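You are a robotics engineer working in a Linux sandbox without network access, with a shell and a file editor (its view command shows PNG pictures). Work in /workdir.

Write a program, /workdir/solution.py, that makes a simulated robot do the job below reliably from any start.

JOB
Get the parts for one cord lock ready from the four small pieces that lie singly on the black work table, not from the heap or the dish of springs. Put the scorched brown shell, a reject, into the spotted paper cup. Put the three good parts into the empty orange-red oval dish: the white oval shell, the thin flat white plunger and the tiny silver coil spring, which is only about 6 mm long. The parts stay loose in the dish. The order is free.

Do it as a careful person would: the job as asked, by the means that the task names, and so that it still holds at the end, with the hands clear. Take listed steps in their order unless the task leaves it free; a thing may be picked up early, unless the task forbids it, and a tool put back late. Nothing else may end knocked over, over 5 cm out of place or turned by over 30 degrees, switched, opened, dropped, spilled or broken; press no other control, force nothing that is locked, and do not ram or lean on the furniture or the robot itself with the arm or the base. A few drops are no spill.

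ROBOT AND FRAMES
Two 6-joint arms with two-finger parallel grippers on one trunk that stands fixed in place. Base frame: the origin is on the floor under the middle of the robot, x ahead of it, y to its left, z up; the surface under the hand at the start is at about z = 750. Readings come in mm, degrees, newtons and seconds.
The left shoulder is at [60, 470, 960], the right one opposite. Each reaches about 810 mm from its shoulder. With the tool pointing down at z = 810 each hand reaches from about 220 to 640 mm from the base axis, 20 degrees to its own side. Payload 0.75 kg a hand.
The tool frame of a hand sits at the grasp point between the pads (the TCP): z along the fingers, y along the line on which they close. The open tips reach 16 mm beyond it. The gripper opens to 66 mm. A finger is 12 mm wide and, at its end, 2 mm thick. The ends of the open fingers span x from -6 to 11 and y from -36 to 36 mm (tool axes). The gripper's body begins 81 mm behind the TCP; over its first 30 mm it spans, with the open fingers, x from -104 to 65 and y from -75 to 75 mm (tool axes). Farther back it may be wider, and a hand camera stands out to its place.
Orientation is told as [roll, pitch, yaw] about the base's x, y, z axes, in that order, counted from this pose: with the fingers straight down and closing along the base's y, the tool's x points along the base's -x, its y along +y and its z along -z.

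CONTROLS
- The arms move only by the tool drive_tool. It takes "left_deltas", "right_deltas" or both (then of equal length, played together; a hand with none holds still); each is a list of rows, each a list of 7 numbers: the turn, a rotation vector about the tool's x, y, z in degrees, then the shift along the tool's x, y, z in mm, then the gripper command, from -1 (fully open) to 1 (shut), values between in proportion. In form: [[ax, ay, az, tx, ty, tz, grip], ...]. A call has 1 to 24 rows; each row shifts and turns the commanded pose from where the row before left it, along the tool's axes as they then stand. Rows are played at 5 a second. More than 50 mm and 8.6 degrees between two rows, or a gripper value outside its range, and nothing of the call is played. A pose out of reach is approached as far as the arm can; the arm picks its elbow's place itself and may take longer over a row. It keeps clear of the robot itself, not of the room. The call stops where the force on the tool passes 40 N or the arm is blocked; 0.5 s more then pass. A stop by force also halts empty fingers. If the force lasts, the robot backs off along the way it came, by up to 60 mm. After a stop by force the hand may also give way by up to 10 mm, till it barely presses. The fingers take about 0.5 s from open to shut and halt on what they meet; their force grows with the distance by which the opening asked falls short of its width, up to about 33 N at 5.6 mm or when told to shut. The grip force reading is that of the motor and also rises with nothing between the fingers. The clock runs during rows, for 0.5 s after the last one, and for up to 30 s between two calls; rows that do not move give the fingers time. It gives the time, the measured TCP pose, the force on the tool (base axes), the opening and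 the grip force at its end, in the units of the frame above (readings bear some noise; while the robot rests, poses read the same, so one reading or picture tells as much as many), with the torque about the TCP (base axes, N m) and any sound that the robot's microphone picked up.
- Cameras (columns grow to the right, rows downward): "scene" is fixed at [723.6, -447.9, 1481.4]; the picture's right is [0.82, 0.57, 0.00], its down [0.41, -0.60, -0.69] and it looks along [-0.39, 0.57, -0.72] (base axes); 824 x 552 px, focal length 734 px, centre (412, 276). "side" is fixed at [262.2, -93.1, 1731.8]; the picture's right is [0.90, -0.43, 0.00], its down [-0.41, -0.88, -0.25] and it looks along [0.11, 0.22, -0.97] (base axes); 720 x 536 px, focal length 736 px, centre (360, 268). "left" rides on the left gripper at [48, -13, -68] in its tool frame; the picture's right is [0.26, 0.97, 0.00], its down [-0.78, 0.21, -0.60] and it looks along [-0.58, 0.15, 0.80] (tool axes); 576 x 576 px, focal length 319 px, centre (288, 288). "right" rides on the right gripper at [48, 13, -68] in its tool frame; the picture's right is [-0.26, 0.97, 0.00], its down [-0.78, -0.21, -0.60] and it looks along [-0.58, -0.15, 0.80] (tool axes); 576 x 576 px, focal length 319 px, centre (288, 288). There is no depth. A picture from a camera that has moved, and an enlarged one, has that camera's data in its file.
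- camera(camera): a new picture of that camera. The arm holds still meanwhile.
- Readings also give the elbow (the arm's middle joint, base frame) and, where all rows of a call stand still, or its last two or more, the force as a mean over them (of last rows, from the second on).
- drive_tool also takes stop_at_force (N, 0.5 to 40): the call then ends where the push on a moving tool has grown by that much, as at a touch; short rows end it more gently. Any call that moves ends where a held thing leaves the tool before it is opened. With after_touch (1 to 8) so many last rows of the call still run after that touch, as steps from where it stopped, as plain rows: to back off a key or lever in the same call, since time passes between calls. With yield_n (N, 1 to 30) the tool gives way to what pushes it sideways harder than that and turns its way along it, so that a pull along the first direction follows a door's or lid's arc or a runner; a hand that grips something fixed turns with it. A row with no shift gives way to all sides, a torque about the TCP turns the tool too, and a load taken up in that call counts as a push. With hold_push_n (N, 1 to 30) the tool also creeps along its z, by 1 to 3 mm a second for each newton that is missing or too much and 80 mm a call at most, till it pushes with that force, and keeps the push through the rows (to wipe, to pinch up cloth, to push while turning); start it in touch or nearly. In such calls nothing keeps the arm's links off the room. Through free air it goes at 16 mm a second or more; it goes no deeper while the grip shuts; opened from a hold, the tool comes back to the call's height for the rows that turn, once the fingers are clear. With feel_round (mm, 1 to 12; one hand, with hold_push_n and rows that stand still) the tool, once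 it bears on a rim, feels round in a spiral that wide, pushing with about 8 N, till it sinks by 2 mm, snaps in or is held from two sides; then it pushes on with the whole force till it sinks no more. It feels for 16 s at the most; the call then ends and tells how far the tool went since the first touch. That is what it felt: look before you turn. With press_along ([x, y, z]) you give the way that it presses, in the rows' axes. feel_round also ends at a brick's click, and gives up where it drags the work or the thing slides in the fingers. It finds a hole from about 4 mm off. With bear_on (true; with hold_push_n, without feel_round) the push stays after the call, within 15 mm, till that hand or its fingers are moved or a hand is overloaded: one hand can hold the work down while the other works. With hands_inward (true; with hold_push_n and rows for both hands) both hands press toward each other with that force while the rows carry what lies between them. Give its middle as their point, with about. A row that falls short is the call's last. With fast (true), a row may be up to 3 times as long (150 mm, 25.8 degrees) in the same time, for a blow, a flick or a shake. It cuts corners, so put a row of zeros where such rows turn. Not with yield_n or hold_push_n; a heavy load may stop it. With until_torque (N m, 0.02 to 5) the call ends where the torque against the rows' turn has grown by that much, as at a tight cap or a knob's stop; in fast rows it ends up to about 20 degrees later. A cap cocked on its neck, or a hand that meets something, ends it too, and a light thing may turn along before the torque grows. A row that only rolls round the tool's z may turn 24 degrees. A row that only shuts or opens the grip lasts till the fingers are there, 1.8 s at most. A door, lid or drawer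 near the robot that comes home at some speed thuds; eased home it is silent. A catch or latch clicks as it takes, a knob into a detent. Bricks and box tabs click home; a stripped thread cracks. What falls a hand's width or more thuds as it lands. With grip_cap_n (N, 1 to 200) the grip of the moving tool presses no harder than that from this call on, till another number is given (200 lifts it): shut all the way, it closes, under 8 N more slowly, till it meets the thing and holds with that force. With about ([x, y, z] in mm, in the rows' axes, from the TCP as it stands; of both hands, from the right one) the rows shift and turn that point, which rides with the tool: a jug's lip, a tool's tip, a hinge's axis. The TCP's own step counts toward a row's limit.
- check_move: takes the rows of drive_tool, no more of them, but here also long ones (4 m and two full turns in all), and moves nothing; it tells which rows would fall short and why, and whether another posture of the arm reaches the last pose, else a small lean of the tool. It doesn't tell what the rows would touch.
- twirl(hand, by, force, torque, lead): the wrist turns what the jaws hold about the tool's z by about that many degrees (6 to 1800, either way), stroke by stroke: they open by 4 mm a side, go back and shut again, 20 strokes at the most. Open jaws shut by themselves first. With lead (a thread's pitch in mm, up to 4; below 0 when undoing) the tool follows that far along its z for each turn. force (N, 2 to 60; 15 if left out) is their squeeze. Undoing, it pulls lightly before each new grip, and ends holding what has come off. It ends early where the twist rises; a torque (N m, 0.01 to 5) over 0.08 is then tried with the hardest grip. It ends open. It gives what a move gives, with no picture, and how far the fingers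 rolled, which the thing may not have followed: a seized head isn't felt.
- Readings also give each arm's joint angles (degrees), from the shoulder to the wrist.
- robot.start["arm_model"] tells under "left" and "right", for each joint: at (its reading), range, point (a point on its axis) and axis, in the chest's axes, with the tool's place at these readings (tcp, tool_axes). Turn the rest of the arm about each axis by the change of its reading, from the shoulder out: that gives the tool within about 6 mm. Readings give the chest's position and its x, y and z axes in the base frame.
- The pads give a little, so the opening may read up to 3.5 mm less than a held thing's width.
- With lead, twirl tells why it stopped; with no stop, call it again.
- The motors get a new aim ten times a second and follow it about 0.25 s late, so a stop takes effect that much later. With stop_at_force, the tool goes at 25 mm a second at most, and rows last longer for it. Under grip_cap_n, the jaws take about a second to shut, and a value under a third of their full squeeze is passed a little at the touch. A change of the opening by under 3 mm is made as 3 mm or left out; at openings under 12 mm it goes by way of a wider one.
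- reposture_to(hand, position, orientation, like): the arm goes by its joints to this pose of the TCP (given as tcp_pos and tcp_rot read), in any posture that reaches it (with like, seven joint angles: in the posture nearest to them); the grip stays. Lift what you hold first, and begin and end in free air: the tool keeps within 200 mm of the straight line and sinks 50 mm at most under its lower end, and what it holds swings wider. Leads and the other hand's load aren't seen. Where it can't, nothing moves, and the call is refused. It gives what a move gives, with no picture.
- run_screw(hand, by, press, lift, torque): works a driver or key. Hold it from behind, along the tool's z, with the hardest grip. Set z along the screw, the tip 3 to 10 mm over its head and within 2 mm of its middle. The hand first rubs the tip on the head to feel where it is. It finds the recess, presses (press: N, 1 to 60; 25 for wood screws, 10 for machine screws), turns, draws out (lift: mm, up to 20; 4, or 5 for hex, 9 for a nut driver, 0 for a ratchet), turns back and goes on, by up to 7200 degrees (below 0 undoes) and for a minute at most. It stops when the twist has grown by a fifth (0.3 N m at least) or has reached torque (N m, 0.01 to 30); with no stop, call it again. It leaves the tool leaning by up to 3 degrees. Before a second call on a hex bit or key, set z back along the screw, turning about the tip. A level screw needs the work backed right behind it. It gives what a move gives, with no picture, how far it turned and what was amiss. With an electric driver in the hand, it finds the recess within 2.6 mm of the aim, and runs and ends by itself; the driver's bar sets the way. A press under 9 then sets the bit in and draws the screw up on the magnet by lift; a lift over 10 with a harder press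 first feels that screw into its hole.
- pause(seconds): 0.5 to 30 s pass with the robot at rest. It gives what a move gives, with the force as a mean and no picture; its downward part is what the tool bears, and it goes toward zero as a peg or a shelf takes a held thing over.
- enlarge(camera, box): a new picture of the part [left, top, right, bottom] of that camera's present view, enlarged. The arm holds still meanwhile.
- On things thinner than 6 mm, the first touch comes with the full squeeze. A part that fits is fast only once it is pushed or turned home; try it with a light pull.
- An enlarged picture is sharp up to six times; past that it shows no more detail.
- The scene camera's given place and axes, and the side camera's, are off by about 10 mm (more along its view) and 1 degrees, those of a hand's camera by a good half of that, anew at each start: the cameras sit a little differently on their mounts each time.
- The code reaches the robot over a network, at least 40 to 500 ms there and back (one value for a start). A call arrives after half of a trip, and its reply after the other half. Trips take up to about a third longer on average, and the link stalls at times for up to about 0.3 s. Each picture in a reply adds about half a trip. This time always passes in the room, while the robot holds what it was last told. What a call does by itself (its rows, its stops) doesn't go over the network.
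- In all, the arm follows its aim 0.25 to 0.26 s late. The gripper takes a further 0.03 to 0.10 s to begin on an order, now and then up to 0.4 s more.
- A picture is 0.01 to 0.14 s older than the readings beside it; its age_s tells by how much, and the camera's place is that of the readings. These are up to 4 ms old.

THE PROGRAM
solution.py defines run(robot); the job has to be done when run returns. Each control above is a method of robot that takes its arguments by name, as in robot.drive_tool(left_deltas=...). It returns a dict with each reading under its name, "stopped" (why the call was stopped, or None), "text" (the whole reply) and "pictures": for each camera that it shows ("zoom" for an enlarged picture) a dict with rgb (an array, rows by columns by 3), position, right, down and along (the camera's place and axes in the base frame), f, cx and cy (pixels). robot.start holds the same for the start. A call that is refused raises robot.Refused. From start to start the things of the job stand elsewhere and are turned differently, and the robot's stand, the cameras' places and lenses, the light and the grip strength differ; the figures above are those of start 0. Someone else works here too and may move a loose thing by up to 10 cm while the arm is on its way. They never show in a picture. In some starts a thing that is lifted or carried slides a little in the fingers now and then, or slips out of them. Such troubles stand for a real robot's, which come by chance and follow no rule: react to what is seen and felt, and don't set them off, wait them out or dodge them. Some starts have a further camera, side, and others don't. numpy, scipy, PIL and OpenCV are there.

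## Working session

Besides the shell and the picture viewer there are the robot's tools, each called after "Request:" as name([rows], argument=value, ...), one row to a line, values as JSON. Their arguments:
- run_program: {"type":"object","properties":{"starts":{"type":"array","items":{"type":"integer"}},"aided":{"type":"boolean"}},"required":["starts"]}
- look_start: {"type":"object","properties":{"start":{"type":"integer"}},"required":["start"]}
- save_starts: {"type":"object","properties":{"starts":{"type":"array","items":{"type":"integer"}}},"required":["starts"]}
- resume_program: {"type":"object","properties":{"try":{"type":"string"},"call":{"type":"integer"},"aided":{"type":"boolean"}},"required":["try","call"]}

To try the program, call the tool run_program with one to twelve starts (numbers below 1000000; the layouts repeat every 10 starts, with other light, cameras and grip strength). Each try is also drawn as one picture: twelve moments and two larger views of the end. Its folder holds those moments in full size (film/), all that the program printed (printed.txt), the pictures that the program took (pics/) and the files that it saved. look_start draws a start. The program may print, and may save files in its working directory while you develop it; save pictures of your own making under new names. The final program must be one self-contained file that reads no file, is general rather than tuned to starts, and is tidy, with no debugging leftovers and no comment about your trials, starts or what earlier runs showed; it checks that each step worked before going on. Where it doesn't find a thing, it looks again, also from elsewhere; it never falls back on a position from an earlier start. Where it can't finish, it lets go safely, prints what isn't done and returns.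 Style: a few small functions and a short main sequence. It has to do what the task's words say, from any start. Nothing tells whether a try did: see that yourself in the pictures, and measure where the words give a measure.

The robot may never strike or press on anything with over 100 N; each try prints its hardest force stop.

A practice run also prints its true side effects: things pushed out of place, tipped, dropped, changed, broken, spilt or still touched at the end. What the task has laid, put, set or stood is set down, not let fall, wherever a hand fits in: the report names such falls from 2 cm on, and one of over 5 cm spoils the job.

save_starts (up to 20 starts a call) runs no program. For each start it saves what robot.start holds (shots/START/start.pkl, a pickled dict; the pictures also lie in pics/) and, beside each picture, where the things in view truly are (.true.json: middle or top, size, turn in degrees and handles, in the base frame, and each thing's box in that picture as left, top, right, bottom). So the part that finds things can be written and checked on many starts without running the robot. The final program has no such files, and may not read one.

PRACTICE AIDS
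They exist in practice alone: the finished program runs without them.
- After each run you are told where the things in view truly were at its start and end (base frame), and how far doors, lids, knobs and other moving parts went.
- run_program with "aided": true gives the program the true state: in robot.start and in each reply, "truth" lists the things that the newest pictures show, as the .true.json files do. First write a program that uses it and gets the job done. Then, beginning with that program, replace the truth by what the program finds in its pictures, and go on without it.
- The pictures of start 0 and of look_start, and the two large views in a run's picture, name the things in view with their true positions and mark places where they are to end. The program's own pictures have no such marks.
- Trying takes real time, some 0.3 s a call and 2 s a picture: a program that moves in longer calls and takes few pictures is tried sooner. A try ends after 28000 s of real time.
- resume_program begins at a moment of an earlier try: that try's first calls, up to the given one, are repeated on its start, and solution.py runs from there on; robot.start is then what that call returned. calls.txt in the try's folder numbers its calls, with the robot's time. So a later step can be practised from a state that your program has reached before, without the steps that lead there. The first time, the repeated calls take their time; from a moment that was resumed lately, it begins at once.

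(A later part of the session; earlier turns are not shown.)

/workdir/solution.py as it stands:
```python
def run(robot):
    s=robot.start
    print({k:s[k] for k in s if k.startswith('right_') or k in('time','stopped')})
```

```bash
cd /workdir; cat src/a_head.py src/b_vision.py
```

```text
"""Sort the four loose pieces of a cord lock: good parts into the dish, the reject into the cup.

Each arm first learns from its own camera how its readings are off. It then takes a piece under
that camera's guidance, with its fingertips on the table, and sets it down where it belongs.
Lengths are in mm, angles in degrees, places in the base frame.
"""
from collections import namedtuple
from contextlib import suppress
from itertools import product

import cv2
import numpy as np
from numpy.linalg import inv, norm
from scipy import ndimage
from scipy.optimize import least_squares
from scipy.spatial.transform import Rotation

TABLE = 750.0
WORK_MIDDLE, WORK_HALF = np.array([440.0, 50.0]), 300.0  # the square of the table that is searched
SHELF_EDGE, SHELF_HEIGHT, FAR_EDGE = 172.0, 83.0, 700.0  # the arms' own stand, and where the lamp begins
GOAL = {"shell": "dish", "plunger": "dish", "spring": "dish", "reject": "cup"}
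THICKNESS = {"shell": 7.0, "plunger": 3.0, "spring": 3.0, "reject": 7.0}
DISH_AXES, DISH_HEIGHT, DISH_FLOOR = np.array([117.0, 69.0]), 27.0, 4.0  # the rim's half axes
CUP_RIM, CUP_FOOT, CUP_HEIGHT = 36.0, 25.5, 75.0  # rim and foot as radii

UP = np.array([0.0, 0.0, 1.0])
DOWN = np.diag([-1.0, 1.0, -1.0])  # the tool's axes with the fingers straight down
TIP = np.array([3.0, 0.0, 16.0])  # the point between the finger ends, in the tool's axes
TIP_HALF, FULL_OPENING, GRIP_FORCE = 5.5, 66.0, 11.0
TIP_TO_WRIST, ARM_LENGTH = 216.0, 610.0
CARRY_HEIGHT, OVER_CUP, TRAVEL_HEIGHT, CUP_SIGHT = 44.0, 102.0, 115.0, 160.0  # of the fingertips over the table
BEARINGS = np.arange(0.0, 180.0, 3.0)

Piece = namedtuple("Piece", "name xy widths strength")  # widths: one for each of BEARINGS
Dish = namedtuple("Dish", "xy angle score")
Cup = namedtuple("Cup", "xy score")
Shot = namedtuple("Shot", "picture joints opening")
Plan = namedtuple("Plan", "cost arm tip aim opening")


class Trouble(Exception):
    """A step did not work out."""


# ---------------------------------------------------------------- geometry

def turn(vector):
    return Rotation.from_rotvec(vector, degrees=True).as_matrix()


def frame(axes, position):
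    return np.vstack([np.column_stack([axes, position]), [0, 0, 0, 1]])


def placed(pose, points):
    return points @ pose[:3, :3].T + pose[:3, 3]


def heading(angle):
    return np.stack([np.cos(np.radians(angle)), np.sin(np.radians(angle))], -1)


def at_height(xy, height):
    """The points that lie so high over the table."""
    xy = np.asarray(xy, float)[..., :2]
    return np.concatenate([xy, np.full(xy.shape[:-1] + (1,), TABLE + height)], -1)


def apart(a, b):
    return norm(np.asarray(a)[..., :2] - np.asarray(b)[..., :2], axis=-1)


def attitude(aim):
    """The tool's axes for an aim: (lean of the tip toward x, lean toward y, yaw)."""
    aim = np.asarray(aim, float)
    lean = np.stack([aim[..., 1], -aim[..., 0], 0 * aim[..., 0]], -1)
    return turn(lean) @ turn(aim[..., 2:] * UP) @ DOWN


def aim_of(axes):
    lean = axes[:2, 2] * np.degrees(np.arccos(min(-axes[2, 2], 1.0))) / (norm(axes[:2, 2]) + 1e-9)
    closing = attitude([*lean, 0]).T @ axes[:, 1]
    return np.array([*lean, np.degrees(np.arctan2(closing[0], closing[1]))])


def finger(opening, side, back):
    """Corners of a finger's cross-sections that far back from its end, counted from TIP."""
    return np.array([[x, side * (opening / 2 + y), -b] for b in back
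                     for x in (-TIP_HALF - 0.38 * min(b, 72), TIP_HALF + 0.19 * b + 8 * (b > 60))
                     for y in (0.1 * b, min(1.8 + 0.46 * b, 28))])


def dish_radius(xy, dish):
    """1 on the dish's rim, 0 at its middle."""
    own = (xy[..., :2] - dish.xy) @ heading([dish.angle, dish.angle + 90]).T
    return norm(own / DISH_AXES, axis=-1)


# ---------------------------------------------------------------- seeing

class View:
    """A picture with its camera's pose; `free` marks the pixels that no finger covers."""

    def __init__(self, picture, pose):
        self.rgb, self.f = np.ascontiguousarray(picture["rgb"]), picture["f"]
        self.centre = np.array([picture["cx"], picture["cy"]]) - 0.5
        self.position, self.axes = pose[:3, 3], pose[:3, :3]
        self.free = np.ones(self.rgb.shape[:2], np.uint8)

    def pixel(self, points):
        seen = (points - self.position) @ self.axes
        return self.centre + self.f * seen[..., :2] / np.maximum(seen[..., 2:], 1e-3)

    def hide(self, points, margin):
        """Mark a part of the hand, and that many degrees round it, as not free."""
        hull = cv2.convexHull(np.clip(self.pixel(points), -9000, 9000).astype(np.int32))
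        cv2.fillPoly(self.free, [hull], 0)
        cv2.polylines(self.free, [hull], True, 0, int(2 * np.radians(margin) * self.f) + 1)

    def sample(self, image, points):
        """The image's values at a grid of points, and where these are in plain view."""
        uv = np.clip(self.pixel(points), -9, 9000).astype(np.float32)
        return (cv2.remap(image, uv, None, cv2.INTER_LINEAR, borderMode=cv2.BORDER_REPLICATE),
                cv2.remap(self.free, uv, None, cv2.INTER_NEAREST) > 0)

    def from_above(self, middle, half, step, height):
        """A square of the level plane at that height: its picture, its seen part and its places."""
        xy = grid(middle, half, step)
        return (*self.sample(self.rgb, at_height(xy, height)), xy)


def camera_pose(picture):
    return frame(np.column_stack([picture[name] for name in ("right", "down", "along")]), picture["position"])


def grid(middle, half, step):
    line = np.arange(-half, half + step / 2, step)
    return np.stack(np.meshgrid(middle[0] + line, middle[1] + line, indexing="ij"), -1)


def disc(radius):
    return cv2.getStructuringElement(cv2.MORPH_ELLIPSE, (2 * max(1, round(radius)) + 1,) * 2)


def median(image, size):
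    return cv2.medianBlur(np.ascontiguousarray(image), 2 * round(size / 2) + 1).astype(np.float32)


def lone_blobs(mask, seen, step, least, most):
    """The mask's patches of that area that are wholly in view: (window, patch, ring round it)."""
    count, labels, stats, _ = cv2.connectedComponentsWithStats(mask.astype(np.uint8))
    pad = round(8 / step)
    for i in range(1, count):
        left, top, width, height, area = stats[i]
        if not least < area * step ** 2 < most or max(width, height) * step > 40:
            continue
        window = np.s_[max(top - pad, 0):top + height + pad, max(left - pad, 0):left + width + pad]
        patch = ndimage.binary_fill_holes(labels[window] == i)
        distance = ndimage.distance_transform_edt(~patch) * step
        ring = (distance > 2.5) & (distance < 7) & seen[window]
        if seen[window][distance < 0.8].all() and ring.sum() * step ** 2 > 40 and mask[window][ring].mean() < 0.15:
            yield window, patch, ring


def outline(view, xy, thickness):
    """Middle and widths of a flat thing whose silhouette covers these places, 2 mm over the table."""
    rise = view.position[2] - TABLE
    xy = view.position[:2] + (xy - view.position[:2]) * (rise - thickness / 2) / (rise - 2)
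    along = xy @ heading(BEARINGS).T
    low, high = along.min(0), along.max(0)
    middle = np.linalg.lstsq(heading(BEARINGS), (low + high) / 2, rcond=None)[0]
    flank = 0.6 * thickness * np.abs(heading(BEARINGS) @ (middle - view.position[:2])) / rise
    return middle, high - low - flank


def plastic_pieces(view, rgb, seen, xy, step):
    """Shells and plungers: patches brighter or browner than what they lie on."""
    ground = cv2.resize(median(rgb[::4, ::4], 12 / step), rgb.shape[1::-1])
    rise = cv2.GaussianBlur(rgb, (0, 0), 0.8) - ground
    bright = (rise > np.minimum(0.42 * ground + 14, 0.4 * (255 - ground) + 14)).any(-1)
    brown = (rgb[..., 2] < 0.73 * rgb[..., 0]) & (rise[..., 1] - rise[..., 2] > 14)
    mask = cv2.morphologyEx(((bright | brown) & seen).astype(np.uint8), cv2.MORPH_CLOSE, disc(1 / step))
    for window, patch, ring in lone_blobs(mask, seen, step, 100, 620):
        red, green, blue = np.median(rgb[window][patch & (mask[window] > 0)], 0)
        around = np.median(rgb[window][ring], 0)
        widths = outline(view, xy[window][patch], 5)[1]
        if red - blue > 0.27 * red and green - blue > 0.09 * red:
            name = "reject"
        elif green > around[1] + 25 and red - blue < 0.25 * red:
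            name = "plunger" if widths[(widths.argmin() + 30) % 60] < 20 else "shell"
        else:
            continue
        middle, widths = outline(view, xy[window][patch], THICKNESS[name])
        fill = patch.sum() * step ** 2 / (widths.min() * widths[(widths.argmin() + 30) % 60])
        holes = (ndimage.distance_transform_edt(patch) * step > 2.5) & (rgb[window][..., 1] < 0.72 * green)
        if 12 < widths.min() < 21.5 and 17 < widths.max() < 29 and fill > 0.6 and holes.sum() * step ** 2 > 7:
            yield Piece(name, middle, widths, 1.0)


def glitter(rgb, step):
    """From afar: how much each place stands out of its ground."""
    grey = rgb.mean(-1).astype(np.uint8)
    ground = median(grey, 9 / step)
    return cv2.GaussianBlur(np.abs(grey - ground) / (ground + 25), (0, 0), 0.7 / step)


def coils(rgb, step):
    """From near by: how strongly thin bright wires and thin dark gaps lie side by side."""
    blue = cv2.GaussianBlur(rgb[..., 2] / 133, (0, 0), 0.7)
    wires, gaps = (cv2.GaussianBlur(cv2.morphologyEx(blue, kind, disc(0.8 / step)), (0, 0), 0.7 / step)
                   for kind in (cv2.MORPH_TOPHAT, cv2.MORPH_BLACKHAT))
    return np.minimum(wires, 2.5 * gaps)


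def springs(view, rgb, seen, xy, step):
    """Springs: short, glinting streaks on a smooth ground."""
    measure, widest, shortest, longest = (glitter, 6.5, 7, 16) if step > 0.3 else (coils, 3.6, 8.6, 13)
    sign = measure(rgb, step)
    for window, patch, ring in lone_blobs((sign > 0.045 + 1.5 * np.median(sign[seen])) & seen, seen, step, 8, 130):
        strength, calm = np.percentile(sign[window][patch], 90), np.percentile(sign[window][ring], 90) + 0.001
        core = patch & (sign[window] > 0.4 * strength)
        middle, widths = outline(view, xy[window][core], THICKNESS["spring"])
        glint = np.percentile(rgb[window][core, 2], 97) - np.median(rgb[window][ring, 2])
        slim = 1.8 < widths.min() < widest and max(shortest, 1.6 * widths.min()) < widths.max() < longest
        if slim and strength > max(6 * calm, 0.1) and glint > 30:
            yield Piece("spring", middle, widths, strength / calm)


def find_pieces(view, middle=WORK_MIDDLE, half=WORK_HALF):
    step = float(np.clip(half / 300, 0.2, 0.5))
    rgb, seen, xy = view.from_above(middle, half, step, 2)
    seen &= apart(xy, view.position) < 1.3 * (view.position[2] - TABLE) + 100
    if not seen.any():
        return []
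    rgb[~seen] = np.median(rgb[seen], 0)
    plastic = list(plastic_pieces(view, rgb, seen, xy, step))
    return plastic + [spring for spring in springs(view, rgb, seen, xy, step)
                      if all(apart(spring.xy, p.xy) > 5 + THICKNESS[p.name] for p in plastic)]


def find_dish(view):
    """The oval whose edge best parts red from the rest; the score is about the share of it that shows."""
    rgb, seen, xy = view.from_above(WORK_MIDDLE, WORK_HALF, 3, DISH_HEIGHT)
    red, green, blue = np.moveaxis(rgb.astype(np.float32), -1, 0)
    reddish = (red > 150) & (red - green > 12 + 0.3 * (255 - red)) & (green - blue < 0.22 * red)
    fits_inside, fits_around = np.where(reddish, 1.0, -2.0 * (green < 225)) * seen, np.where(reddish, -2.0, 1.0) * seen
    best = Dish(WORK_MIDDLE, 0, 0)
    for angle in range(0, 180, 4):
        radius = dish_radius(grid((0, 0), 141, 3), Dish(np.zeros(2), angle, 0))
        bands = (radius > 0.72) & (radius < 0.97), (radius > 1.03) & (radius < 1.2)
        score = sum(cv2.filter2D(fits, -1, band / band.sum() / 2, borderType=cv2.BORDER_CONSTANT)
                    for fits, band in zip((fits_inside, fits_around), bands))
        peak = np.unravel_index(score.argmax(), score.shape)
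        best = max(best, Dish(xy[peak], angle, score[peak]), key=lambda dish: dish.score)
    return best


def dish_edge(view, dish, band):
    """Rays, in the camera's axes, to where the picture darkens within that distance of the dish's rim."""
    around = heading(np.arange(0, 360, 6))
    outward = around / DISH_AXES / norm(around / DISH_AXES, axis=1, keepdims=True)
    own = (around * DISH_AXES)[:, None] + outward[:, None] * np.arange(-band, band, 0.25)[:, None]
    points = at_height(dish.xy + own @ heading([dish.angle, dish.angle + 90]), DISH_HEIGHT)
    red, seen = view.sample(view.rgb[..., 0].astype(np.float32), points)
    fall = -ndimage.gaussian_filter1d(red, 3, order=1) * ndimage.minimum_filter1d(seen, 17, mode="constant")
    rays = (points[np.arange(len(points)), fall.argmax(1)] - view.position)[fall.max(1) > 5]
    return rays[norm(rays[:, :2], axis=1) < -1.2 * rays[:, 2]] @ view.axes


def dish_unmoved(view, dish):
    """Whether the picture is bright well inside the known rim and not red well outside it."""
    rgb, seen, xy = view.from_above(dish.xy, 170, 3, DISH_HEIGHT)
    radius, red, green = dish_radius(xy, dish), rgb[..., 0], rgb[..., 1]
    wrong = np.where(radius < 0.8, red < 130, (radius > 1.25) & (red > 150) & (green < 0.68 * red))
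    return (wrong & seen).sum() * 3 ** 2 < 550


def cup_evidence(view, xy):
    """For each place of a grid: how well a cup's rim and foot there explain the picture, and how much shows."""
    pale = np.log(cv2.GaussianBlur(view.rgb[..., 1:].mean(-1).astype(np.float32), (0, 0), 0.8) + 25)
    away, hollow = xy - view.position[:2], view.sample(pale, at_height(xy, CUP_HEIGHT - 20))[0]
    total, shown = np.zeros(xy.shape[:2]), np.zeros(xy.shape[:2])

    def across(edge, margin, height):
        inner, seen_inner = view.sample(pale, at_height(edge - margin, height))
        outer, seen_outer = view.sample(pale, at_height(edge + margin, height))
        return inner, outer, seen_inner & seen_outer

    for out in heading(np.arange(0, 360, 10)):
        wall_shows = -(away @ out) - CUP_RIM > 0.14 * (view.position[2] - TABLE - CUP_HEIGHT)
        inner, outer, rim = across(xy + CUP_RIM * out, 2.3 * out, CUP_HEIGHT)
        rim &= wall_shows | (outer < np.log(235))  # against something white the rim does not show
        step = np.where(wall_shows, np.abs(inner - outer) / 0.2, (inner - outer) / 0.45)
        total += rim * np.clip(step, -0.3, 1) * np.clip(0.5 + 4 * (inner - hollow), 0.5, 1)
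        inner, outer, foot = across(xy + CUP_FOOT * out, 3 * out, 0)
        total += foot * wall_shows * np.clip((inner - outer) / 0.45, -0.3, 1)
        shown += 1.0 * rim + foot * wall_shows
    return total / 36, shown / 36


def find_cup(views, middle=WORK_MIDDLE, half=WORK_HALF, share=0.6):
    """The best place for the cup; the score is 1 at the most, and less where under that share of it shows."""
    for reach, step, tie in ((half, 2, 0), (5, 0.4, 0.03)):
        xy = grid(middle, reach, step)
        total, shown = np.sum([cup_evidence(view, xy) for view in views], 0)
        score = total / np.maximum(shown, share * len(views) ** 0.75)
        middle = xy[score >= score.max() - tie].mean(0) if tie else xy.reshape(-1, 2)[score.argmax()]
    return Cup(middle, score.max())


def cup_unmoved(view, cup):
    """Whether no other place near by fits the cup's rim clearly better than its known one."""
    return find_cup([view], cup.xy, 0).score > max(0.85 * find_cup([view], cup.xy, 40).score, 0.3)


def brown_in_cup(view, cup):
    """Whether something brown lies on the part of the cup's floor that shows through its mouth."""
    rgb, seen, xy = view.from_above(cup.xy, CUP_FOOT + 4, 0.5, 8)
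    at_rim = xy + (view.position[:2] - xy) * (CUP_HEIGHT - 8) / (view.position[2] - TABLE - 8)
    floor = rgb[seen & (apart(xy, cup.xy) < CUP_FOOT + 4) & (apart(at_rim, cup.xy) < CUP_RIM - 2)].astype(float)
    warmth = (floor[:, 0] - floor[:, 2]) / (floor[:, 0] + 20)
    return floor.any() and (warmth > np.median(warmth) + 0.16).sum() * 0.5 ** 2 > 60


def find_fingertips(view, tool, opening):
    """Pixels of the fingers' inner front corners, dark against the dish, by side; none if that is unclear."""
    xy = grid((TIP_HALF, 0), 40, 0.1)
    points = placed(tool, TIP + np.concatenate([xy, 0 * xy[..., :1]], -1))
    rgb, seen = view.sample(view.rgb, points)
    orange = (rgb[..., 0] > 150) & (rgb[..., 1] < 0.9 * rgb[..., 0]) & seen
    if orange.mean() < 0.15:
        return {}
    contours = cv2.findContours(orange.astype(np.uint8), cv2.RETR_EXTERNAL, cv2.CHAIN_APPROX_SIMPLE)[0]
    rim = max(contours, key=cv2.contourArea)
    dish = cv2.erode(cv2.fillPoly(np.zeros(seen.shape, np.uint8), [cv2.convexHull(rim)], 1), disc(8)) > 0
    labels = ndimage.label((cv2.GaussianBlur(rgb[..., 0], (0, 0), 1) < 0.62 * np.median(rgb[orange][:, 0])) & dish)[0]
    tips = {}
    for side in (-1, 1):
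        zone = (np.abs(xy[..., 0] - TIP_HALF) < 16) & (np.abs(side * xy[..., 1] - opening / 2 - 8) < 16) & (labels > 0)
        if zone.any():
            own = labels == np.bincount(labels[zone]).argmax()
            corner = np.unravel_index(np.where(own, xy[..., 0] - 0.4 * side * xy[..., 1], -99).argmax(), own.shape)
            if dish[corner[0] + 10:corner[0] + 30, corner[1]].sum() == 20:
                tips[side] = view.pixel(points[corner])
    return tips if len(tips) == 2 and norm(tips[1] - tips[-1]) > 20 else {}
```

```bash
cd /workdir; cp dev/final_a.py solution.py; cat src/c_arm.py src/d_plan.py
```

```text
# ---------------------------------------------------------------- the arms

class Arm:
    """An arm with its hand camera. `errors`: the camera's shift and turn on its mount, the joints' offsets."""

    def __init__(self, robot, hand):
        self.robot, self.hand, self.side = robot, hand, 1 if hand == "left" else -1
        self.model = {key: np.array(value) for key, value in robot.start["arm_model"][hand].items()}
        self.joint_points = self.model["point"] + robot.start["chest position"]
        self.shoulder = self.joint_points[1]
        self.errors, self.shift, self.grip, self.blind_margin = np.zeros(12), np.zeros(3), -1.0, 7.0
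        self.tried = []  # the plans of its grasps so far
        self.note(robot.start)
        self.wide = robot.start["pictures"][hand]
        self.mount = inv(self.reading) @ camera_pose(self.wide)

    def note(self, reply):
        axes = Rotation.from_euler("xyz", reply[self.hand + "_tcp_rot"], degrees=True).as_matrix() @ DOWN
        self.reading = frame(axes, reply[self.hand + "_tcp_pos"])
        self.joints = np.array(reply[self.hand + "_joint angles"])
        self.opening, self.push = reply[self.hand + "_gripper_width"], reply[self.hand + "_force"][2]

    def correction(self, joints):
        """The rigid motion from where the hand is read to where it truly is."""
        ends = []
        for angles in (joints + np.insert(self.errors[6:], 2, 0), joints):
            ends.append(np.eye(4))
            for point, swing in zip(self.joint_points, turn(self.model["axis"] * (angles - self.model["at"])[:, None])):
                ends[-1] = ends[-1] @ frame(swing, point - swing @ point)
        return frame(np.eye(3), self.shift) @ ends[0] @ inv(ends[1])

    @property
    def tool(self):
        return self.correction(self.joints) @ self.reading

    @property
    def tip(self):
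        return placed(self.tool, TIP)

    @property
    def aim(self):
        return aim_of(self.tool[:3, :3])

    @property
    def height(self):
        """Of the lowest corner of the fingers, over the table."""
        corners = np.vstack([finger(self.opening, side, [0]) for side in (-1, 1)])
        return placed(self.tool, TIP + corners)[:, 2].min() - TABLE

    @property
    def holds(self):
        return self.grip == 1 and self.opening > 1

    def camera_on(self, tool):
        return tool @ self.mount @ frame(turn(self.errors[3:6]), self.errors[:3])

    def tool_in(self, shot):
        return self.correction(shot.joints) @ camera_pose(shot.picture) @ inv(self.mount)

    def view(self, shot):
        tool = self.tool_in(shot)
        view = View(shot.picture, self.camera_on(tool))
        for side in (-1, 1):
            view.hide(placed(tool, TIP + finger(shot.opening, side, (0, 52, 72))), self.blind_margin)
        return view

    def shoot(self, point=None, half=0):
        """A picture from the hand; given a point, an enlarged one of the square round it."""
        if point is None:
            return Shot(self.robot.camera(camera=self.hand)["pictures"][self.hand], self.joints, self.opening)
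        view, limit = View(self.wide, self.camera_on(self.tool)), len(self.wide["rgb"])
        size = int(np.clip(2.4 * half * view.f / norm(point - view.position), limit / 6, limit))
        corner = [int(c) for c in np.clip(view.pixel(point) - size / 2, 0, limit - size)]
        reply = self.robot.enlarge(camera=self.hand, box=corner + [c + size for c in corner])
        return Shot(reply["pictures"]["zoom"], self.joints, self.opening)

    def drive(self, poses, **options):
        """Shift the commanded pose as the tool would shift through these poses."""
        steps = [inv(a) @ b for a, b in zip(poses, poses[1:])]
        rows = np.array([[*Rotation.from_matrix(s[:3, :3]).as_rotvec(degrees=True), *s[:3, 3], self.grip]
                         for s in steps]).tolist()
        for first in range(0, len(rows), 24):
            reply = self.robot.drive_tool(**{self.hand + "_deltas": rows[first:first + 24]}, **options)
            self.note(reply)
            if reply["stopped"]:
                raise Trouble(f"the {self.hand} arm was stopped: {reply['stopped']}")

    def step(self, tip, aim):
        """Command the whole way from the present pose to that one, in a straight line."""
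        way, swing = tip - self.tip, aim - self.aim
        shares = np.linspace(0, 1, int(max(norm(way) / 28, norm(swing) / 6)) + 2)[:, None]
        axes = self.reading[:3, :3] @ self.tool[:3, :3].T @ attitude(self.aim + shares * swing)
        self.drive([frame(a, p - a @ TIP) for a, p in zip(axes, shares * way)])

    def go(self, tip, aim, within=20):
        """Take the fingertips there, making up for what the soft joints fall short."""
        for _ in range(6):
            self.step(tip, aim)
            if norm(self.tip - tip) < within:
                return

    def rise(self, height):
        if self.tip[2] < TABLE + height - 5:
            self.go(at_height(self.tip, height), self.aim, within=9)

    def travel(self, xy, aim, height=TRAVEL_HEIGHT):
        self.rise(min(height, TRAVEL_HEIGHT))
        self.go(at_height(xy, height), aim)

    def park(self):
        if apart(self.tip, (300, 420 * self.side)) > 40:
            self.travel((300, 420 * self.side), np.zeros(3), 220)

    def set_opening(self, opening):
        self.grip = float(np.clip(1 - 2 * opening / FULL_OPENING, -1, 1))
        self.drive([self.reading] * 3, grip_cap_n=GRIP_FORCE)

    def sink(self, xy, aim, floor, gap=-np.inf):
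        """Go down over that place in short steps till the hand is within that gap of the floor, or touches."""
        friction, stalls = [], 0
        for _ in range(40):
            height = self.height
            if height < floor + gap:
                return
            drop = np.clip((height - floor) / 3, 2.5, 9)
            self.step(np.append(xy, self.tip[2] - drop), aim)
            stalls = 0 if self.height < height - 0.6 * drop else stalls + 1
            if not stalls:
                friction.append(self.push)
            elif self.push > (max(np.median(friction) + 3, 9) if friction else 14) or stalls > 7:
                return self.raise_shoulder(lambda: self.push < 2.5)
        raise Trouble("the fingertips did not come to rest")

    def raise_shoulder(self, enough):
        """Move the shoulder alone: it gives way last, so in a straight rise the wrist would drag the fingers."""
        axis = turn(self.model["axis"][0] * (self.joints[0] - self.model["at"][0])) @ -self.model["axis"][1]
        swing = turn(0.4 * axis)
        for _ in range(14):
            if not enough():
                self.drive([self.reading, frame(swing, self.shoulder - swing @ self.shoulder) @ self.reading])

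    def lift_off(self):
        resting = self.joints[1]
        self.raise_shoulder(lambda: self.joints[1] < resting - 0.25)


# ---------------------------------------------------------------- choosing how to hold the hand

# All attitudes on offer; a plan takes the one that costs least.
YAW, PITCH, ROLL = (a.ravel() for a in np.meshgrid(range(-162, 163, 6), range(-48, 61, 4), range(-24, 25, 6)))
AIMS = np.column_stack([PITCH[:, None] * heading(YAW) + ROLL[:, None] * heading(YAW + 90), YAW])
AXES = attitude(AIMS)
UPRIGHT = (PITCH / 10) ** 2 + (ROLL / 7) ** 2
BODY = np.array([*product(np.linspace(-107, 62, 6), np.linspace(-75, 75, 5), (-97, -135, -175)),
                 *((x, y, z) for x, z in ((45, -78), (64, -88)) for y in (-25, 25))])
BODY_OVER_TIP = (AXES[:, 2] @ BODY.T).min(1)


def hand_points(opening):
    """The fingers, the hand's body and its camera's line of sight, counted from TIP."""
    fingers = [finger(opening, side, (0, 7, 14, 21, 28, 35, 42, 52, 64, 80)) for side in (-1, 1)]
    return np.vstack([*fingers, BODY, np.linspace([0, 0, 0], [45, 0, -84], 8)])


def clearance(points, bench, ignore, into_cup=False):
    """About how far each set of points stays from the things on the bench."""
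    x, height = points[..., 0], points[..., 2] - TABLE
    gaps = [np.maximum(x - SHELF_EDGE, height - SHELF_HEIGHT), (FAR_EDGE - x) / 4 + 8]
    for name, thing in bench.items():
        distance = apart(points, thing.xy)
        if name == "dish":
            radius = dish_radius(points, thing) + 1e-6
            rim_distance = np.maximum(distance / radius, DISH_AXES[1])
            wall = np.maximum(radius - 1, 0.62 + 0.008 * height - radius) * rim_distance
            gaps.append(np.maximum(wall, height - DISH_HEIGHT))
        elif name == "cup":
            inside = np.interp(height, (0, CUP_HEIGHT), (CUP_FOOT, CUP_RIM - 2)) - distance
            wall = np.maximum(inside, distance - CUP_RIM - 12) if into_cup else distance - CUP_RIM
            gaps.append(np.maximum(wall, height - CUP_HEIGHT))
        elif name != ignore:
            gaps.append(np.maximum(distance - thing.widths.max() / 2, height - THICKNESS[name]) + 4)
    return np.min(gaps, axis=0).min(-1)


def strain(arm, tips):
    """The cost to the arm of each attitude; infinite where it falls short, or its wrist is straight or wound up."""
    wrists = tips - TIP_TO_WRIST * AXES[:, :, 2] - arm.shoulder
    span, bearing = norm(wrists, axis=1), np.degrees(np.arctan2(wrists[:, 1], wrists[:, 0]))
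    forearm_slope = np.arccos(np.minimum(span / ARM_LENGTH, 1)) - np.arcsin(wrists[:, 2] / span)
    finger_slope = np.arctan2(-AXES[:, 2, 2], (AXES[:, :2, 2] * heading(bearing)).sum(1))
    slack, twist = ARM_LENGTH - span, np.abs(YAW - bearing)
    cost = 0.004 * np.maximum(65 - slack, 0) ** 2 + 0.06 * np.maximum(38 - slack, 0) ** 2 + 0.01 * twist
    possible = (slack > 16) & (twist < 160) & (np.degrees(finger_slope - forearm_slope) > 15)
    return np.where(possible, cost + 0.02 * np.abs(YAW - arm.aim[2]), np.inf)


def best_plan(arm, bench, point, cost, opening, offset=(0, 0, 0), ignore=None, into_cup=False):
    """The cheapest possible attitude that has the point at `offset` from the fingertips (tool axes)."""
    tips = point - AXES @ offset
    cost = cost + strain(arm, tips)
    usable = np.flatnonzero((cost < np.inf) & (tips[:, 2] + BODY_OVER_TIP > TABLE + 10))
    usable = usable[np.argsort(cost[usable])[:2500]]
    if not len(usable):
        return Plan(np.inf, arm, point, arm.aim, opening)
    points = tips[usable, None] + hand_points(opening) @ AXES[usable].transpose(0, 2, 1)
    gap = clearance(points, bench, ignore, into_cup)
    cost = cost[usable] + (6 * np.maximum(5 - gap, 0) ** 2 if into_cup else 0.5 * np.maximum(9 - gap, 0) ** 2)
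    cost[gap < -4] = np.inf
    best = usable[cost.argmin()]
    return Plan(cost.min(), arm, tips[best], AIMS[best], opening)


def cheapest(plans):
    return min(plans, key=lambda plan: plan.cost)


def reachable(plan):
    if plan.cost == np.inf:
        raise Trouble("the place is out of reach")
    return plan


def floor_under(xy, bench):
    return DISH_FLOOR if dish_radius(xy, bench["dish"]) < 0.85 else 0.0


def plan_grasp(arm, bench, name):
    """Upright, across the piece's narrow side, and unlike any grasp that has already left it lying there."""
    piece = bench[name]
    width = piece.widths[(YAW + 90) % 180 // 3]
    cost = (UPRIGHT + (ROLL / 3) ** 2 + 1.6 * (width - width.min())) * 7 / THICKNESS[name]
    for plan in arm.tried:
        cost += 150 * np.exp(-(norm(AIMS - plan.aim, axis=1) / 30) ** 2) * (apart(plan.tip, piece.xy) < 12)
    point = at_height(piece.xy, floor_under(piece.xy, bench))
    return cheapest(best_plan(arm, bench, point, cost + 3 * (14 - slack) + 99 * (width > width.min() + extra),
                              width.min() + extra + slack, ignore=name)
                    for extra, slack in ((1.5, 14), (1.5, 9), (7, 13)))


def plan_turn(bench, name, grasp):
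    """Lay a piece that is held askew so that the same grasp would take it across its narrow side."""
    twist = (grasp.aim[2] - BEARINGS[bench[name].widths.argmin()]) % 180 - 90
    cost = norm(AIMS - aim_of(turn(twist * UP) @ attitude(grasp.aim)), axis=1)
    return cheapest(best_plan(grasp.arm, bench, grasp.tip + way * np.append(heading(bearing), 0), cost + way / 10,
                              grasp.opening, ignore=name) for way in (20, 45) for bearing in range(0, 360, 45))


def plan_release(arm, bench, name, opening):
    """On the dish's floor, each part in a place of its own, or as deep in the cup as the fingers go."""
    if name == "reject":
        return cheapest(best_plan(arm, bench, at_height(bench["cup"].xy, CUP_HEIGHT + max(-0.6 * length, 0)),
                                  0.2 * UPRIGHT + 45 + length * AXES[:, 2, 2], opening + 5,
                                  length * np.array([-0.095, 0, -1]), name, True) for length in range(-16, 45, 3))
    dish = bench["dish"]
    place = dish.xy + {"shell": 36, "spring": 0, "plunger": -36}[name] * heading(dish.angle)
    return best_plan(arm, bench, at_height(place, DISH_FLOOR), UPRIGHT, opening + 9, ignore=name)


def plan_move(arm, bench, name):
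    """The grasp, with the cost of the release added to its own."""
    grasp = plan_grasp(arm, bench, name)
    return grasp._replace(cost=grasp.cost + plan_release(arm, bench, name, bench[name].widths.min()).cost)


def above(plan, height):
    """Where the fingertips are at that height when they are drawn back along the fingers."""
    along = attitude(plan.aim)[:, 2]
    return plan.tip + along * (TABLE + height - plan.tip[2]) / along[2]
```

```bash
cd /workdir; cat src/e_look.py src/f_job.py; cat dev/t33.py; cat dev/t28.py
```

```text
# ---------------------------------------------------------------- looking round

LIKELY_ERRORS = np.array([5, 5, 10, 0.6, 0.6, 0.6, 0.8, 0.6, 0.6, 2.5, 2, 4])
SURVEY = (  # for the left arm: x and y of the place looked at, its distance from the fingertips, the yaw
    (290, 130, 190, 0), (400, 40, 180, 50), (580, 190, 210, 20), (500, 110, 200, -20), (440, 0, 170, -50),
    (380, 30, 160, -110), (285, -20, 160, -10))


def clear_way(arms, arm):
    for other in arms:
        if other is not arm:
            other.park()


def hover(arm, point, offset, cost=UPRIGHT):
    """Hold the hand high, with the point at that offset from the fingertips (tool axes)."""
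    low = np.maximum(TABLE + 100 - (point - AXES @ offset)[:, 2], 0)
    plan = reachable(best_plan(arm, {}, point, cost + low, arm.opening, offset))
    arm.travel(plan.tip, plan.aim, plan.tip[2] - TABLE)


def along_dish(dish):
    """The cost of each attitude for a look at the dish, which fits the picture best when it lies across it."""
    return UPRIGHT + 30 * heading(YAW - dish.angle)[:, 0] ** 2


def survey(arm, first=None):
    """Shots from all round the table, with the fingers out of the way; first of that place, if one is given."""
    if not arm.holds:
        arm.set_opening(FULL_OPENING)
    extra = [] if first is None else [(first[0], arm.side * first[1], 200, yaw) for yaw in (-30, 60, -120)]
    for x, y, distance, yaw in [*extra, *SURVEY]:
        point = at_height((x, arm.side * y), 0)
        if apart(point, arm.shoulder) < 800:
            hover(arm, point, (0, 0, distance), UPRIGHT + np.abs(YAW - arm.side * yaw))
            yield arm.shoot()


def fit_errors(arm, dish, shots, band, fingertips=None):
    """Choose the arm's errors so that all shots agree on the dish's rim and on the fingertips."""
    edges = [(shot, dish_edge(arm.view(shot), dish, band)) for shot in shots]

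    def off_rim(x):
        arm.errors, oval, off = x[:12], Dish(x[12:14], x[14], 0), []
        for shot, rays in edges:
            pose = arm.camera_on(arm.tool_in(shot))
            rays = rays @ pose[:3, :3].T
            points = pose[:3, 3] + rays * (TABLE + DISH_HEIGHT - pose[2, 3]) / rays[:, 2:]
            off.append(apart(points, oval.xy) * (1 - 1 / dish_radius(points, oval)))
        return np.concatenate(off)

    def misfit(x):
        off = [np.arcsinh(off_rim(x) * 8 / band) / 2, x[:12] / LIKELY_ERRORS]
        if fingertips:
            shot, found = fingertips
            view = View(shot.picture, arm.camera_on(np.eye(4)))
            off += [view.pixel(TIP + [TIP_HALF, side * shot.opening / 2, 0]) - found[side] for side in found]
        return np.concatenate(off)

    x = least_squares(misfit, [*arm.errors, *dish.xy, dish.angle], ftol=1e-4, max_nfev=30).x
    close = np.abs(off_rim(x)) < 1.5
    return Dish(x[12:14], x[14], close.sum() / max(len(close), 120))


def sight_fingertips(arm, dish):
    """Picture the fingertips with the dish behind them."""
    arm.set_opening(30)
    hover(arm, at_height(dish.xy, DISH_FLOOR), (-52, 15 * arm.side, 115), along_dish(dish))
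    shot = arm.shoot(arm.tip, 30)
    tool = arm.tool_in(shot)
    return shot, find_fingertips(View(shot.picture, arm.camera_on(tool)), tool, shot.opening)


def calibrate(arm):
    """Survey the table and learn the arm's errors from it; gives the dish and the shots."""
    for _ in range(3):
        arm.errors = np.zeros(12)
        shots = list(survey(arm))
        dish = max((find_dish(arm.view(shot)) for shot in shots), key=lambda dish: dish.score)
        for band in (45, 15, 5):
            dish = fit_errors(arm, dish, shots, band)
        if dish.score > 0.6:
            shot, found = sight_fingertips(arm, dish)
            if found:
                arm.blind_margin = 1.2
                return fit_errors(arm, dish, shots, 5, (shot, found)), shots
    raise Trouble(f"the {arm.hand} hand's camera cannot make out the dish or its own fingers")


def take_stock(arms):
    """Calibrate both arms to one frame; gives the bench: each thing as last seen, by its name."""
    bench, views = {}, []
    for arm in arms:
        clear_way(arms, arm)
        dish, shots = calibrate(arm)
        if "dish" in bench and apart(dish.xy, bench["dish"].xy) < 45:
            arm.shift[:2] = bench["dish"].xy - dish.xy
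        bench["dish"] = dish._replace(xy=dish.xy + arm.shift[:2])
        views += [arm.view(shot) for shot in shots]
    pieces = [piece for view in views for piece in find_pieces(view)]
    for name in {piece.name for piece in pieces}:
        same = [piece for piece in pieces[::-1] if piece.name == name]
        bench[name] = max(same, key=lambda p: sum(q.strength for q in same if apart(p.xy, q.xy) < 12))
    bench["cup"] = find_cup(views[-len(SURVEY):])
    return bench


def close_look(arm, name, xy, half=32):
    """That piece as an enlarged picture shows it near that place, or None."""
    view = arm.view(arm.shoot(at_height(xy, 2), half))
    return min((p for p in find_pieces(view, xy, 1.3 * half) if p.name == name),
               key=lambda p: apart(p.xy, xy), default=None)


def spot(arm, view, name):
    """That thing as this view shows it, or None."""
    if name == "dish":
        dish = find_dish(view)
        return dish if dish.score > 0.42 else None
    if name == "cup":
        cup = find_cup([view])
        return cup if cup.score > 0.72 else None
    likely = sorted((p for p in find_pieces(view) if p.name == name), key=lambda p: -p.strength)
    return next(filter(None, (close_look(arm, name, p.xy) for p in likely[:3])), None)


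def search(arms, bench, name):
    """Look for a thing from over its last known place, then from all round the table."""
    last = bench[name].xy if name in bench else WORK_MIDDLE
    for arm in sorted(arms, key=lambda arm: apart(arm.shoulder, last)):
        clear_way(arms, arm)
        for shot in survey(arm, last):
            thing = spot(arm, arm.view(shot), name)
            if thing:
                bench[name] = thing
                return
    raise Trouble(f"the {name} is nowhere to be seen")


def look_again(arm, bench, name):
    """Note where a piece is now; False if it is no longer near its last known place."""
    piece = close_look(arm, name, bench[name].xy)
    bench[name] = piece or bench[name]
    return bool(piece)


def glance_round(arm, bench):
    """Note where the dish and the cup stand, if they show at a new place near the old one."""
    view = arm.view(arm.shoot())
    dish, cup = find_dish(view), find_cup([view], bench["cup"].xy, 120, 0.33)
    for name, seen, least in (("dish", dish, 0.42), ("cup", cup, 0.86)):
        if seen.score > least and 15 < apart(seen.xy, bench[name].xy) < 120:
            bench[name] = seen


def look_into(arms, bench, name):
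    """Hold a camera squarely over the dish or the cup and note where that stands; gives the arm and its view."""
    for _ in range(3):
        known = bench[name]
        arm = min(arms, key=lambda arm: apart(arm.shoulder, known.xy) + (name == "dish") * abs(arm.tip[1]))
        clear_way(arms, arm)
        arm.set_opening(FULL_OPENING)
        if name == "dish":
            hover(arm, at_height(known.xy, 0), (10, 0, 170), along_dish(known))
        else:
            sight = AXES @ ([-15, 0, 150] + TIP - arm.mount[:3, 3])
            slant = norm(sight[:, :2], axis=1) / norm(sight[0])
            hover(arm, at_height(known.xy, 0), (-15, 0, 150), 0.2 * UPRIGHT + 60 * slant)
        view = arm.view(arm.shoot())
        seen = spot(arm, view, name)
        if seen:
            bench[name] = seen
            if apart(seen.xy, known.xy) < 20:
                return arm, view
        else:
            search(arms, bench, name)
    raise Trouble(f"the {name} does not show from above")


# ---------------------------------------------------------------- the job

def in_dish(bench, name):
    return name in bench and dish_radius(bench[name].xy, bench["dish"]) < 0.9


def in_place(arms, bench, name):
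    """Look whether the piece lies where it belongs."""
    arm, view = look_into(arms, bench, GOAL[name])
    if name == "reject":
        return brown_in_cup(view, bench["cup"])
    return in_dish(bench, name) and look_again(arm, bench, name) and in_dish(bench, name)


def reach_for(arms, bench, name):
    """Bring the better placed hand down round the piece; gives the plan that it followed."""
    plan = reachable(cheapest(plan_move(arm, bench, name) for arm in arms))
    arm = plan.arm
    clear_way(arms, arm)
    arm.set_opening(plan.opening)
    arm.travel(above(plan, TRAVEL_HEIGHT), plan.aim)
    glance_round(arm, bench)
    seen = look_again(arm, bench, name)
    if seen:
        plan = reachable(plan_grasp(arm, bench, name))
        arm.set_opening(plan.opening)
        arm.go(above(plan, 100), plan.aim)
        arm.go(above(plan, CARRY_HEIGHT), plan.aim, within=6)
    arm.tried.append(plan)
    if not (seen and look_again(arm, bench, name) and apart(bench[name].xy, plan.tip) < 10):
        raise Trouble(f"the {name} does not show where it was")
    arm.sink(bench[name].xy, plan.aim, floor_under(bench[name].xy, bench))
    return plan


def take(arm, name):
    arm.set_opening(0)
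    arm.lift_off()
    arm.rise(CARRY_HEIGHT)
    if not arm.holds:
        raise Trouble(f"the {name} is not in the fingers")


def carry(arm, bench, name, plan, height):
    """Go over the plan's place at that height, or higher if something stands in the way."""
    shares = np.linspace(0, 1, 20)[:, None]
    tips = arm.tip + shares * (above(plan, height) - arm.tip)
    axes = attitude(arm.aim + shares * (plan.aim - arm.aim))
    swept = at_height(tips, height)[:, None] + hand_points(arm.opening) @ axes.transpose(0, 2, 1)
    if clearance(swept, bench, name).min() < 10:
        height = max(height, OVER_CUP)
    arm.travel(above(plan, height), plan.aim, height)


def set_down(arm, bench, plan):
    arm.sink(plan.tip[:2], plan.aim, floor_under(plan.tip, bench), gap=4)
    arm.set_opening(plan.opening)
    arm.lift_off()


def put_in_dish(arm, bench, name):
    """Set the piece down in the dish; False if the dish is not where it was."""
    plan = reachable(plan_release(arm, bench, name, arm.opening))
    carry(arm, bench, name, plan, CARRY_HEIGHT)
    if not dish_unmoved(arm.view(arm.shoot()), bench["dish"]):
        return False
    set_down(arm, bench, plan)
    return True


def put_in_cup(arm, bench, name):
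    """Let the piece go deep in the cup; False if the cup is not where it was."""
    plan = reachable(plan_release(arm, bench, name, arm.opening))
    mild = min(44 / (norm(plan.aim[:2]) + 1), 1)  # leaning more, the camera would see the cup edge-on
    carry(arm, bench, name, plan._replace(aim=plan.aim * [mild, mild, 1]), CUP_SIGHT)
    cup = find_cup([arm.view(arm.shoot())], bench["cup"].xy, 12)
    if cup.score < 0.6:
        return False
    bench["cup"] = cup
    plan = reachable(plan_release(arm, bench, name, arm.opening))
    way = [above(plan, height) for height in np.linspace(OVER_CUP, plan.tip[2] - TABLE, 7)]
    arm.go(way[0], plan.aim, within=4)
    if mild == 1 and not cup_unmoved(arm.view(arm.shoot()), cup):
        return False
    for tip in way[1:]:
        arm.go(tip, plan.aim, within=4)
    arm.set_opening(plan.opening)
    arm.lift_off()
    for tip in way[-3::-1]:
        arm.go(tip, plan.aim, within=6)
    return True


def move(arms, bench, name, choosy):
    """Take a piece to where it belongs. Lay it back if that fails, or turned if it sits askew in the fingers."""
    rest = reach_for(arms, bench, name)
    arm = rest.arm
    try:
        take(arm, name)
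        if choosy and arm.opening > bench[name].widths.min() + 1:
            turned = plan_turn(bench, name, rest)
            if turned.cost < 20:
                rest = turned
                return
        for _ in range(3):
            if (put_in_cup if name == "reject" else put_in_dish)(arm, bench, name):
                break
            search([arm], bench, GOAL[name])
    finally:
        if arm.holds:
            carry(arm, bench, name, rest, CARRY_HEIGHT)
            set_down(arm, bench, rest)
        bench[name] = bench[name]._replace(xy=arm.tip[:2])
        arm.rise(TRAVEL_HEIGHT)


def settle(arms, bench, name):
    """Work on one piece till it is seen in its place; False if that does not come about."""
    for attempt in range(7):
        try:
            if in_place(arms, bench, name):
                return True
            if attempt or name not in bench:
                search(arms, bench, name)
            if name == "reject" or not in_dish(bench, name):
                move(arms, bench, name, choosy=attempt < 3)
        except Trouble as trouble:
            print(f"With the {name}: {trouble}.")
    return False


def run(robot):
    arms, undone = [Arm(robot, "right"), Arm(robot, "left")], list(GOAL)
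    try:
        bench = take_stock(arms)
        for _ in range(2):  # the second round makes sure that everything has stayed in place
            undone = [name for name in GOAL if not settle(arms, bench, name)]
    except (Trouble, robot.Refused) as trouble:
        print(f"Giving up: {trouble}.")
    for arm in arms:
        with suppress(Trouble, robot.Refused):
            arm.park()
    print("Not in place: " + ", ".join(undone) if undone else "All four pieces are in place.")
exec(open('dev/lib.py').read())
import re
src=open('src/b_vision.py').read()
f=src[src.index('def plastic_pieces'):src.index('def glitter')].replace("        if red - blue > 0.27","        LOG.append((xy[window][patch].mean(0),(red,green,blue),around,np.percentile(((rgb[window][...,0]-1.0*rgb[window][...,2])/(rgb[window][...,0]+1.0))[patch & (mask[window] > 0)],[50,70,85])))\n        if red - blue > 0.27")
exec(f); LOG=[]; RR=[]
def springs(*a): return []
for d in sorted(glob.glob('runs/01[0-9]_*')+glob.glob('runs/02[02]_*')):
    try: arms,SH=load(d)
    except Exception: continue
    for s in SH[:70]:
        if not s['args'] or s['args'][1]!=32: continue
        v=view(arms,s); LOG.clear(); find_pieces(v,s['args'][0][:2],41.6)
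        for xy,c,ar,w in LOG:
            n=min(('shell','plunger','reject'),key=lambda n:apart(xy,s['truth'].get(n,(0,0))))
            if apart(xy,s['truth'].get(n,(0,0)))<25: RR.append((n,d[5:],s['n'],c,ar,w))
pickle.dump(RR,open('dev/col.pkl','wb'))
exec(open('dev/lib.py').read())
R=pickle.load(open('dev/zoom.pkl','rb')); T=[];F=[];M=[]
for r in R:
    v=type('V',(),dict(position=r['pos']))
    seen=np.unpackbits(r['seen'])[:r['rgb'].shape[0]**2].reshape(r['rgb'].shape[:2])>0; xy=grid(r['mid'],41.6,0.2)
    pl=list(plastic_pieces(v,r['rgb'],seen,xy,0.2))
    t=r['truth'].get('spring'); hit=False
    for p in springs(v,r['rgb'],seen,xy,0.2):
        if not all(apart(p.xy,q.xy)>5+THICKNESS[q.name] for q in pl): continue
        near=t is not None and apart(p.xy,t)<22
        (T if near else F).append((r['run'],r['n'],p.xy,np.array([p.widths.min(),p.widths.max(),p.strength]))); hit|=near
    if t is not None and not hit and apart(t,r['mid'])<22 and t[2]<765: M.append((r['run'],r['n']))
print(len(T),*np.percentile([r[3] for r in T],[0,2,10,50,90,98,100],axis=0).T,sep='\n  '); print('miss',M); print(F)
```

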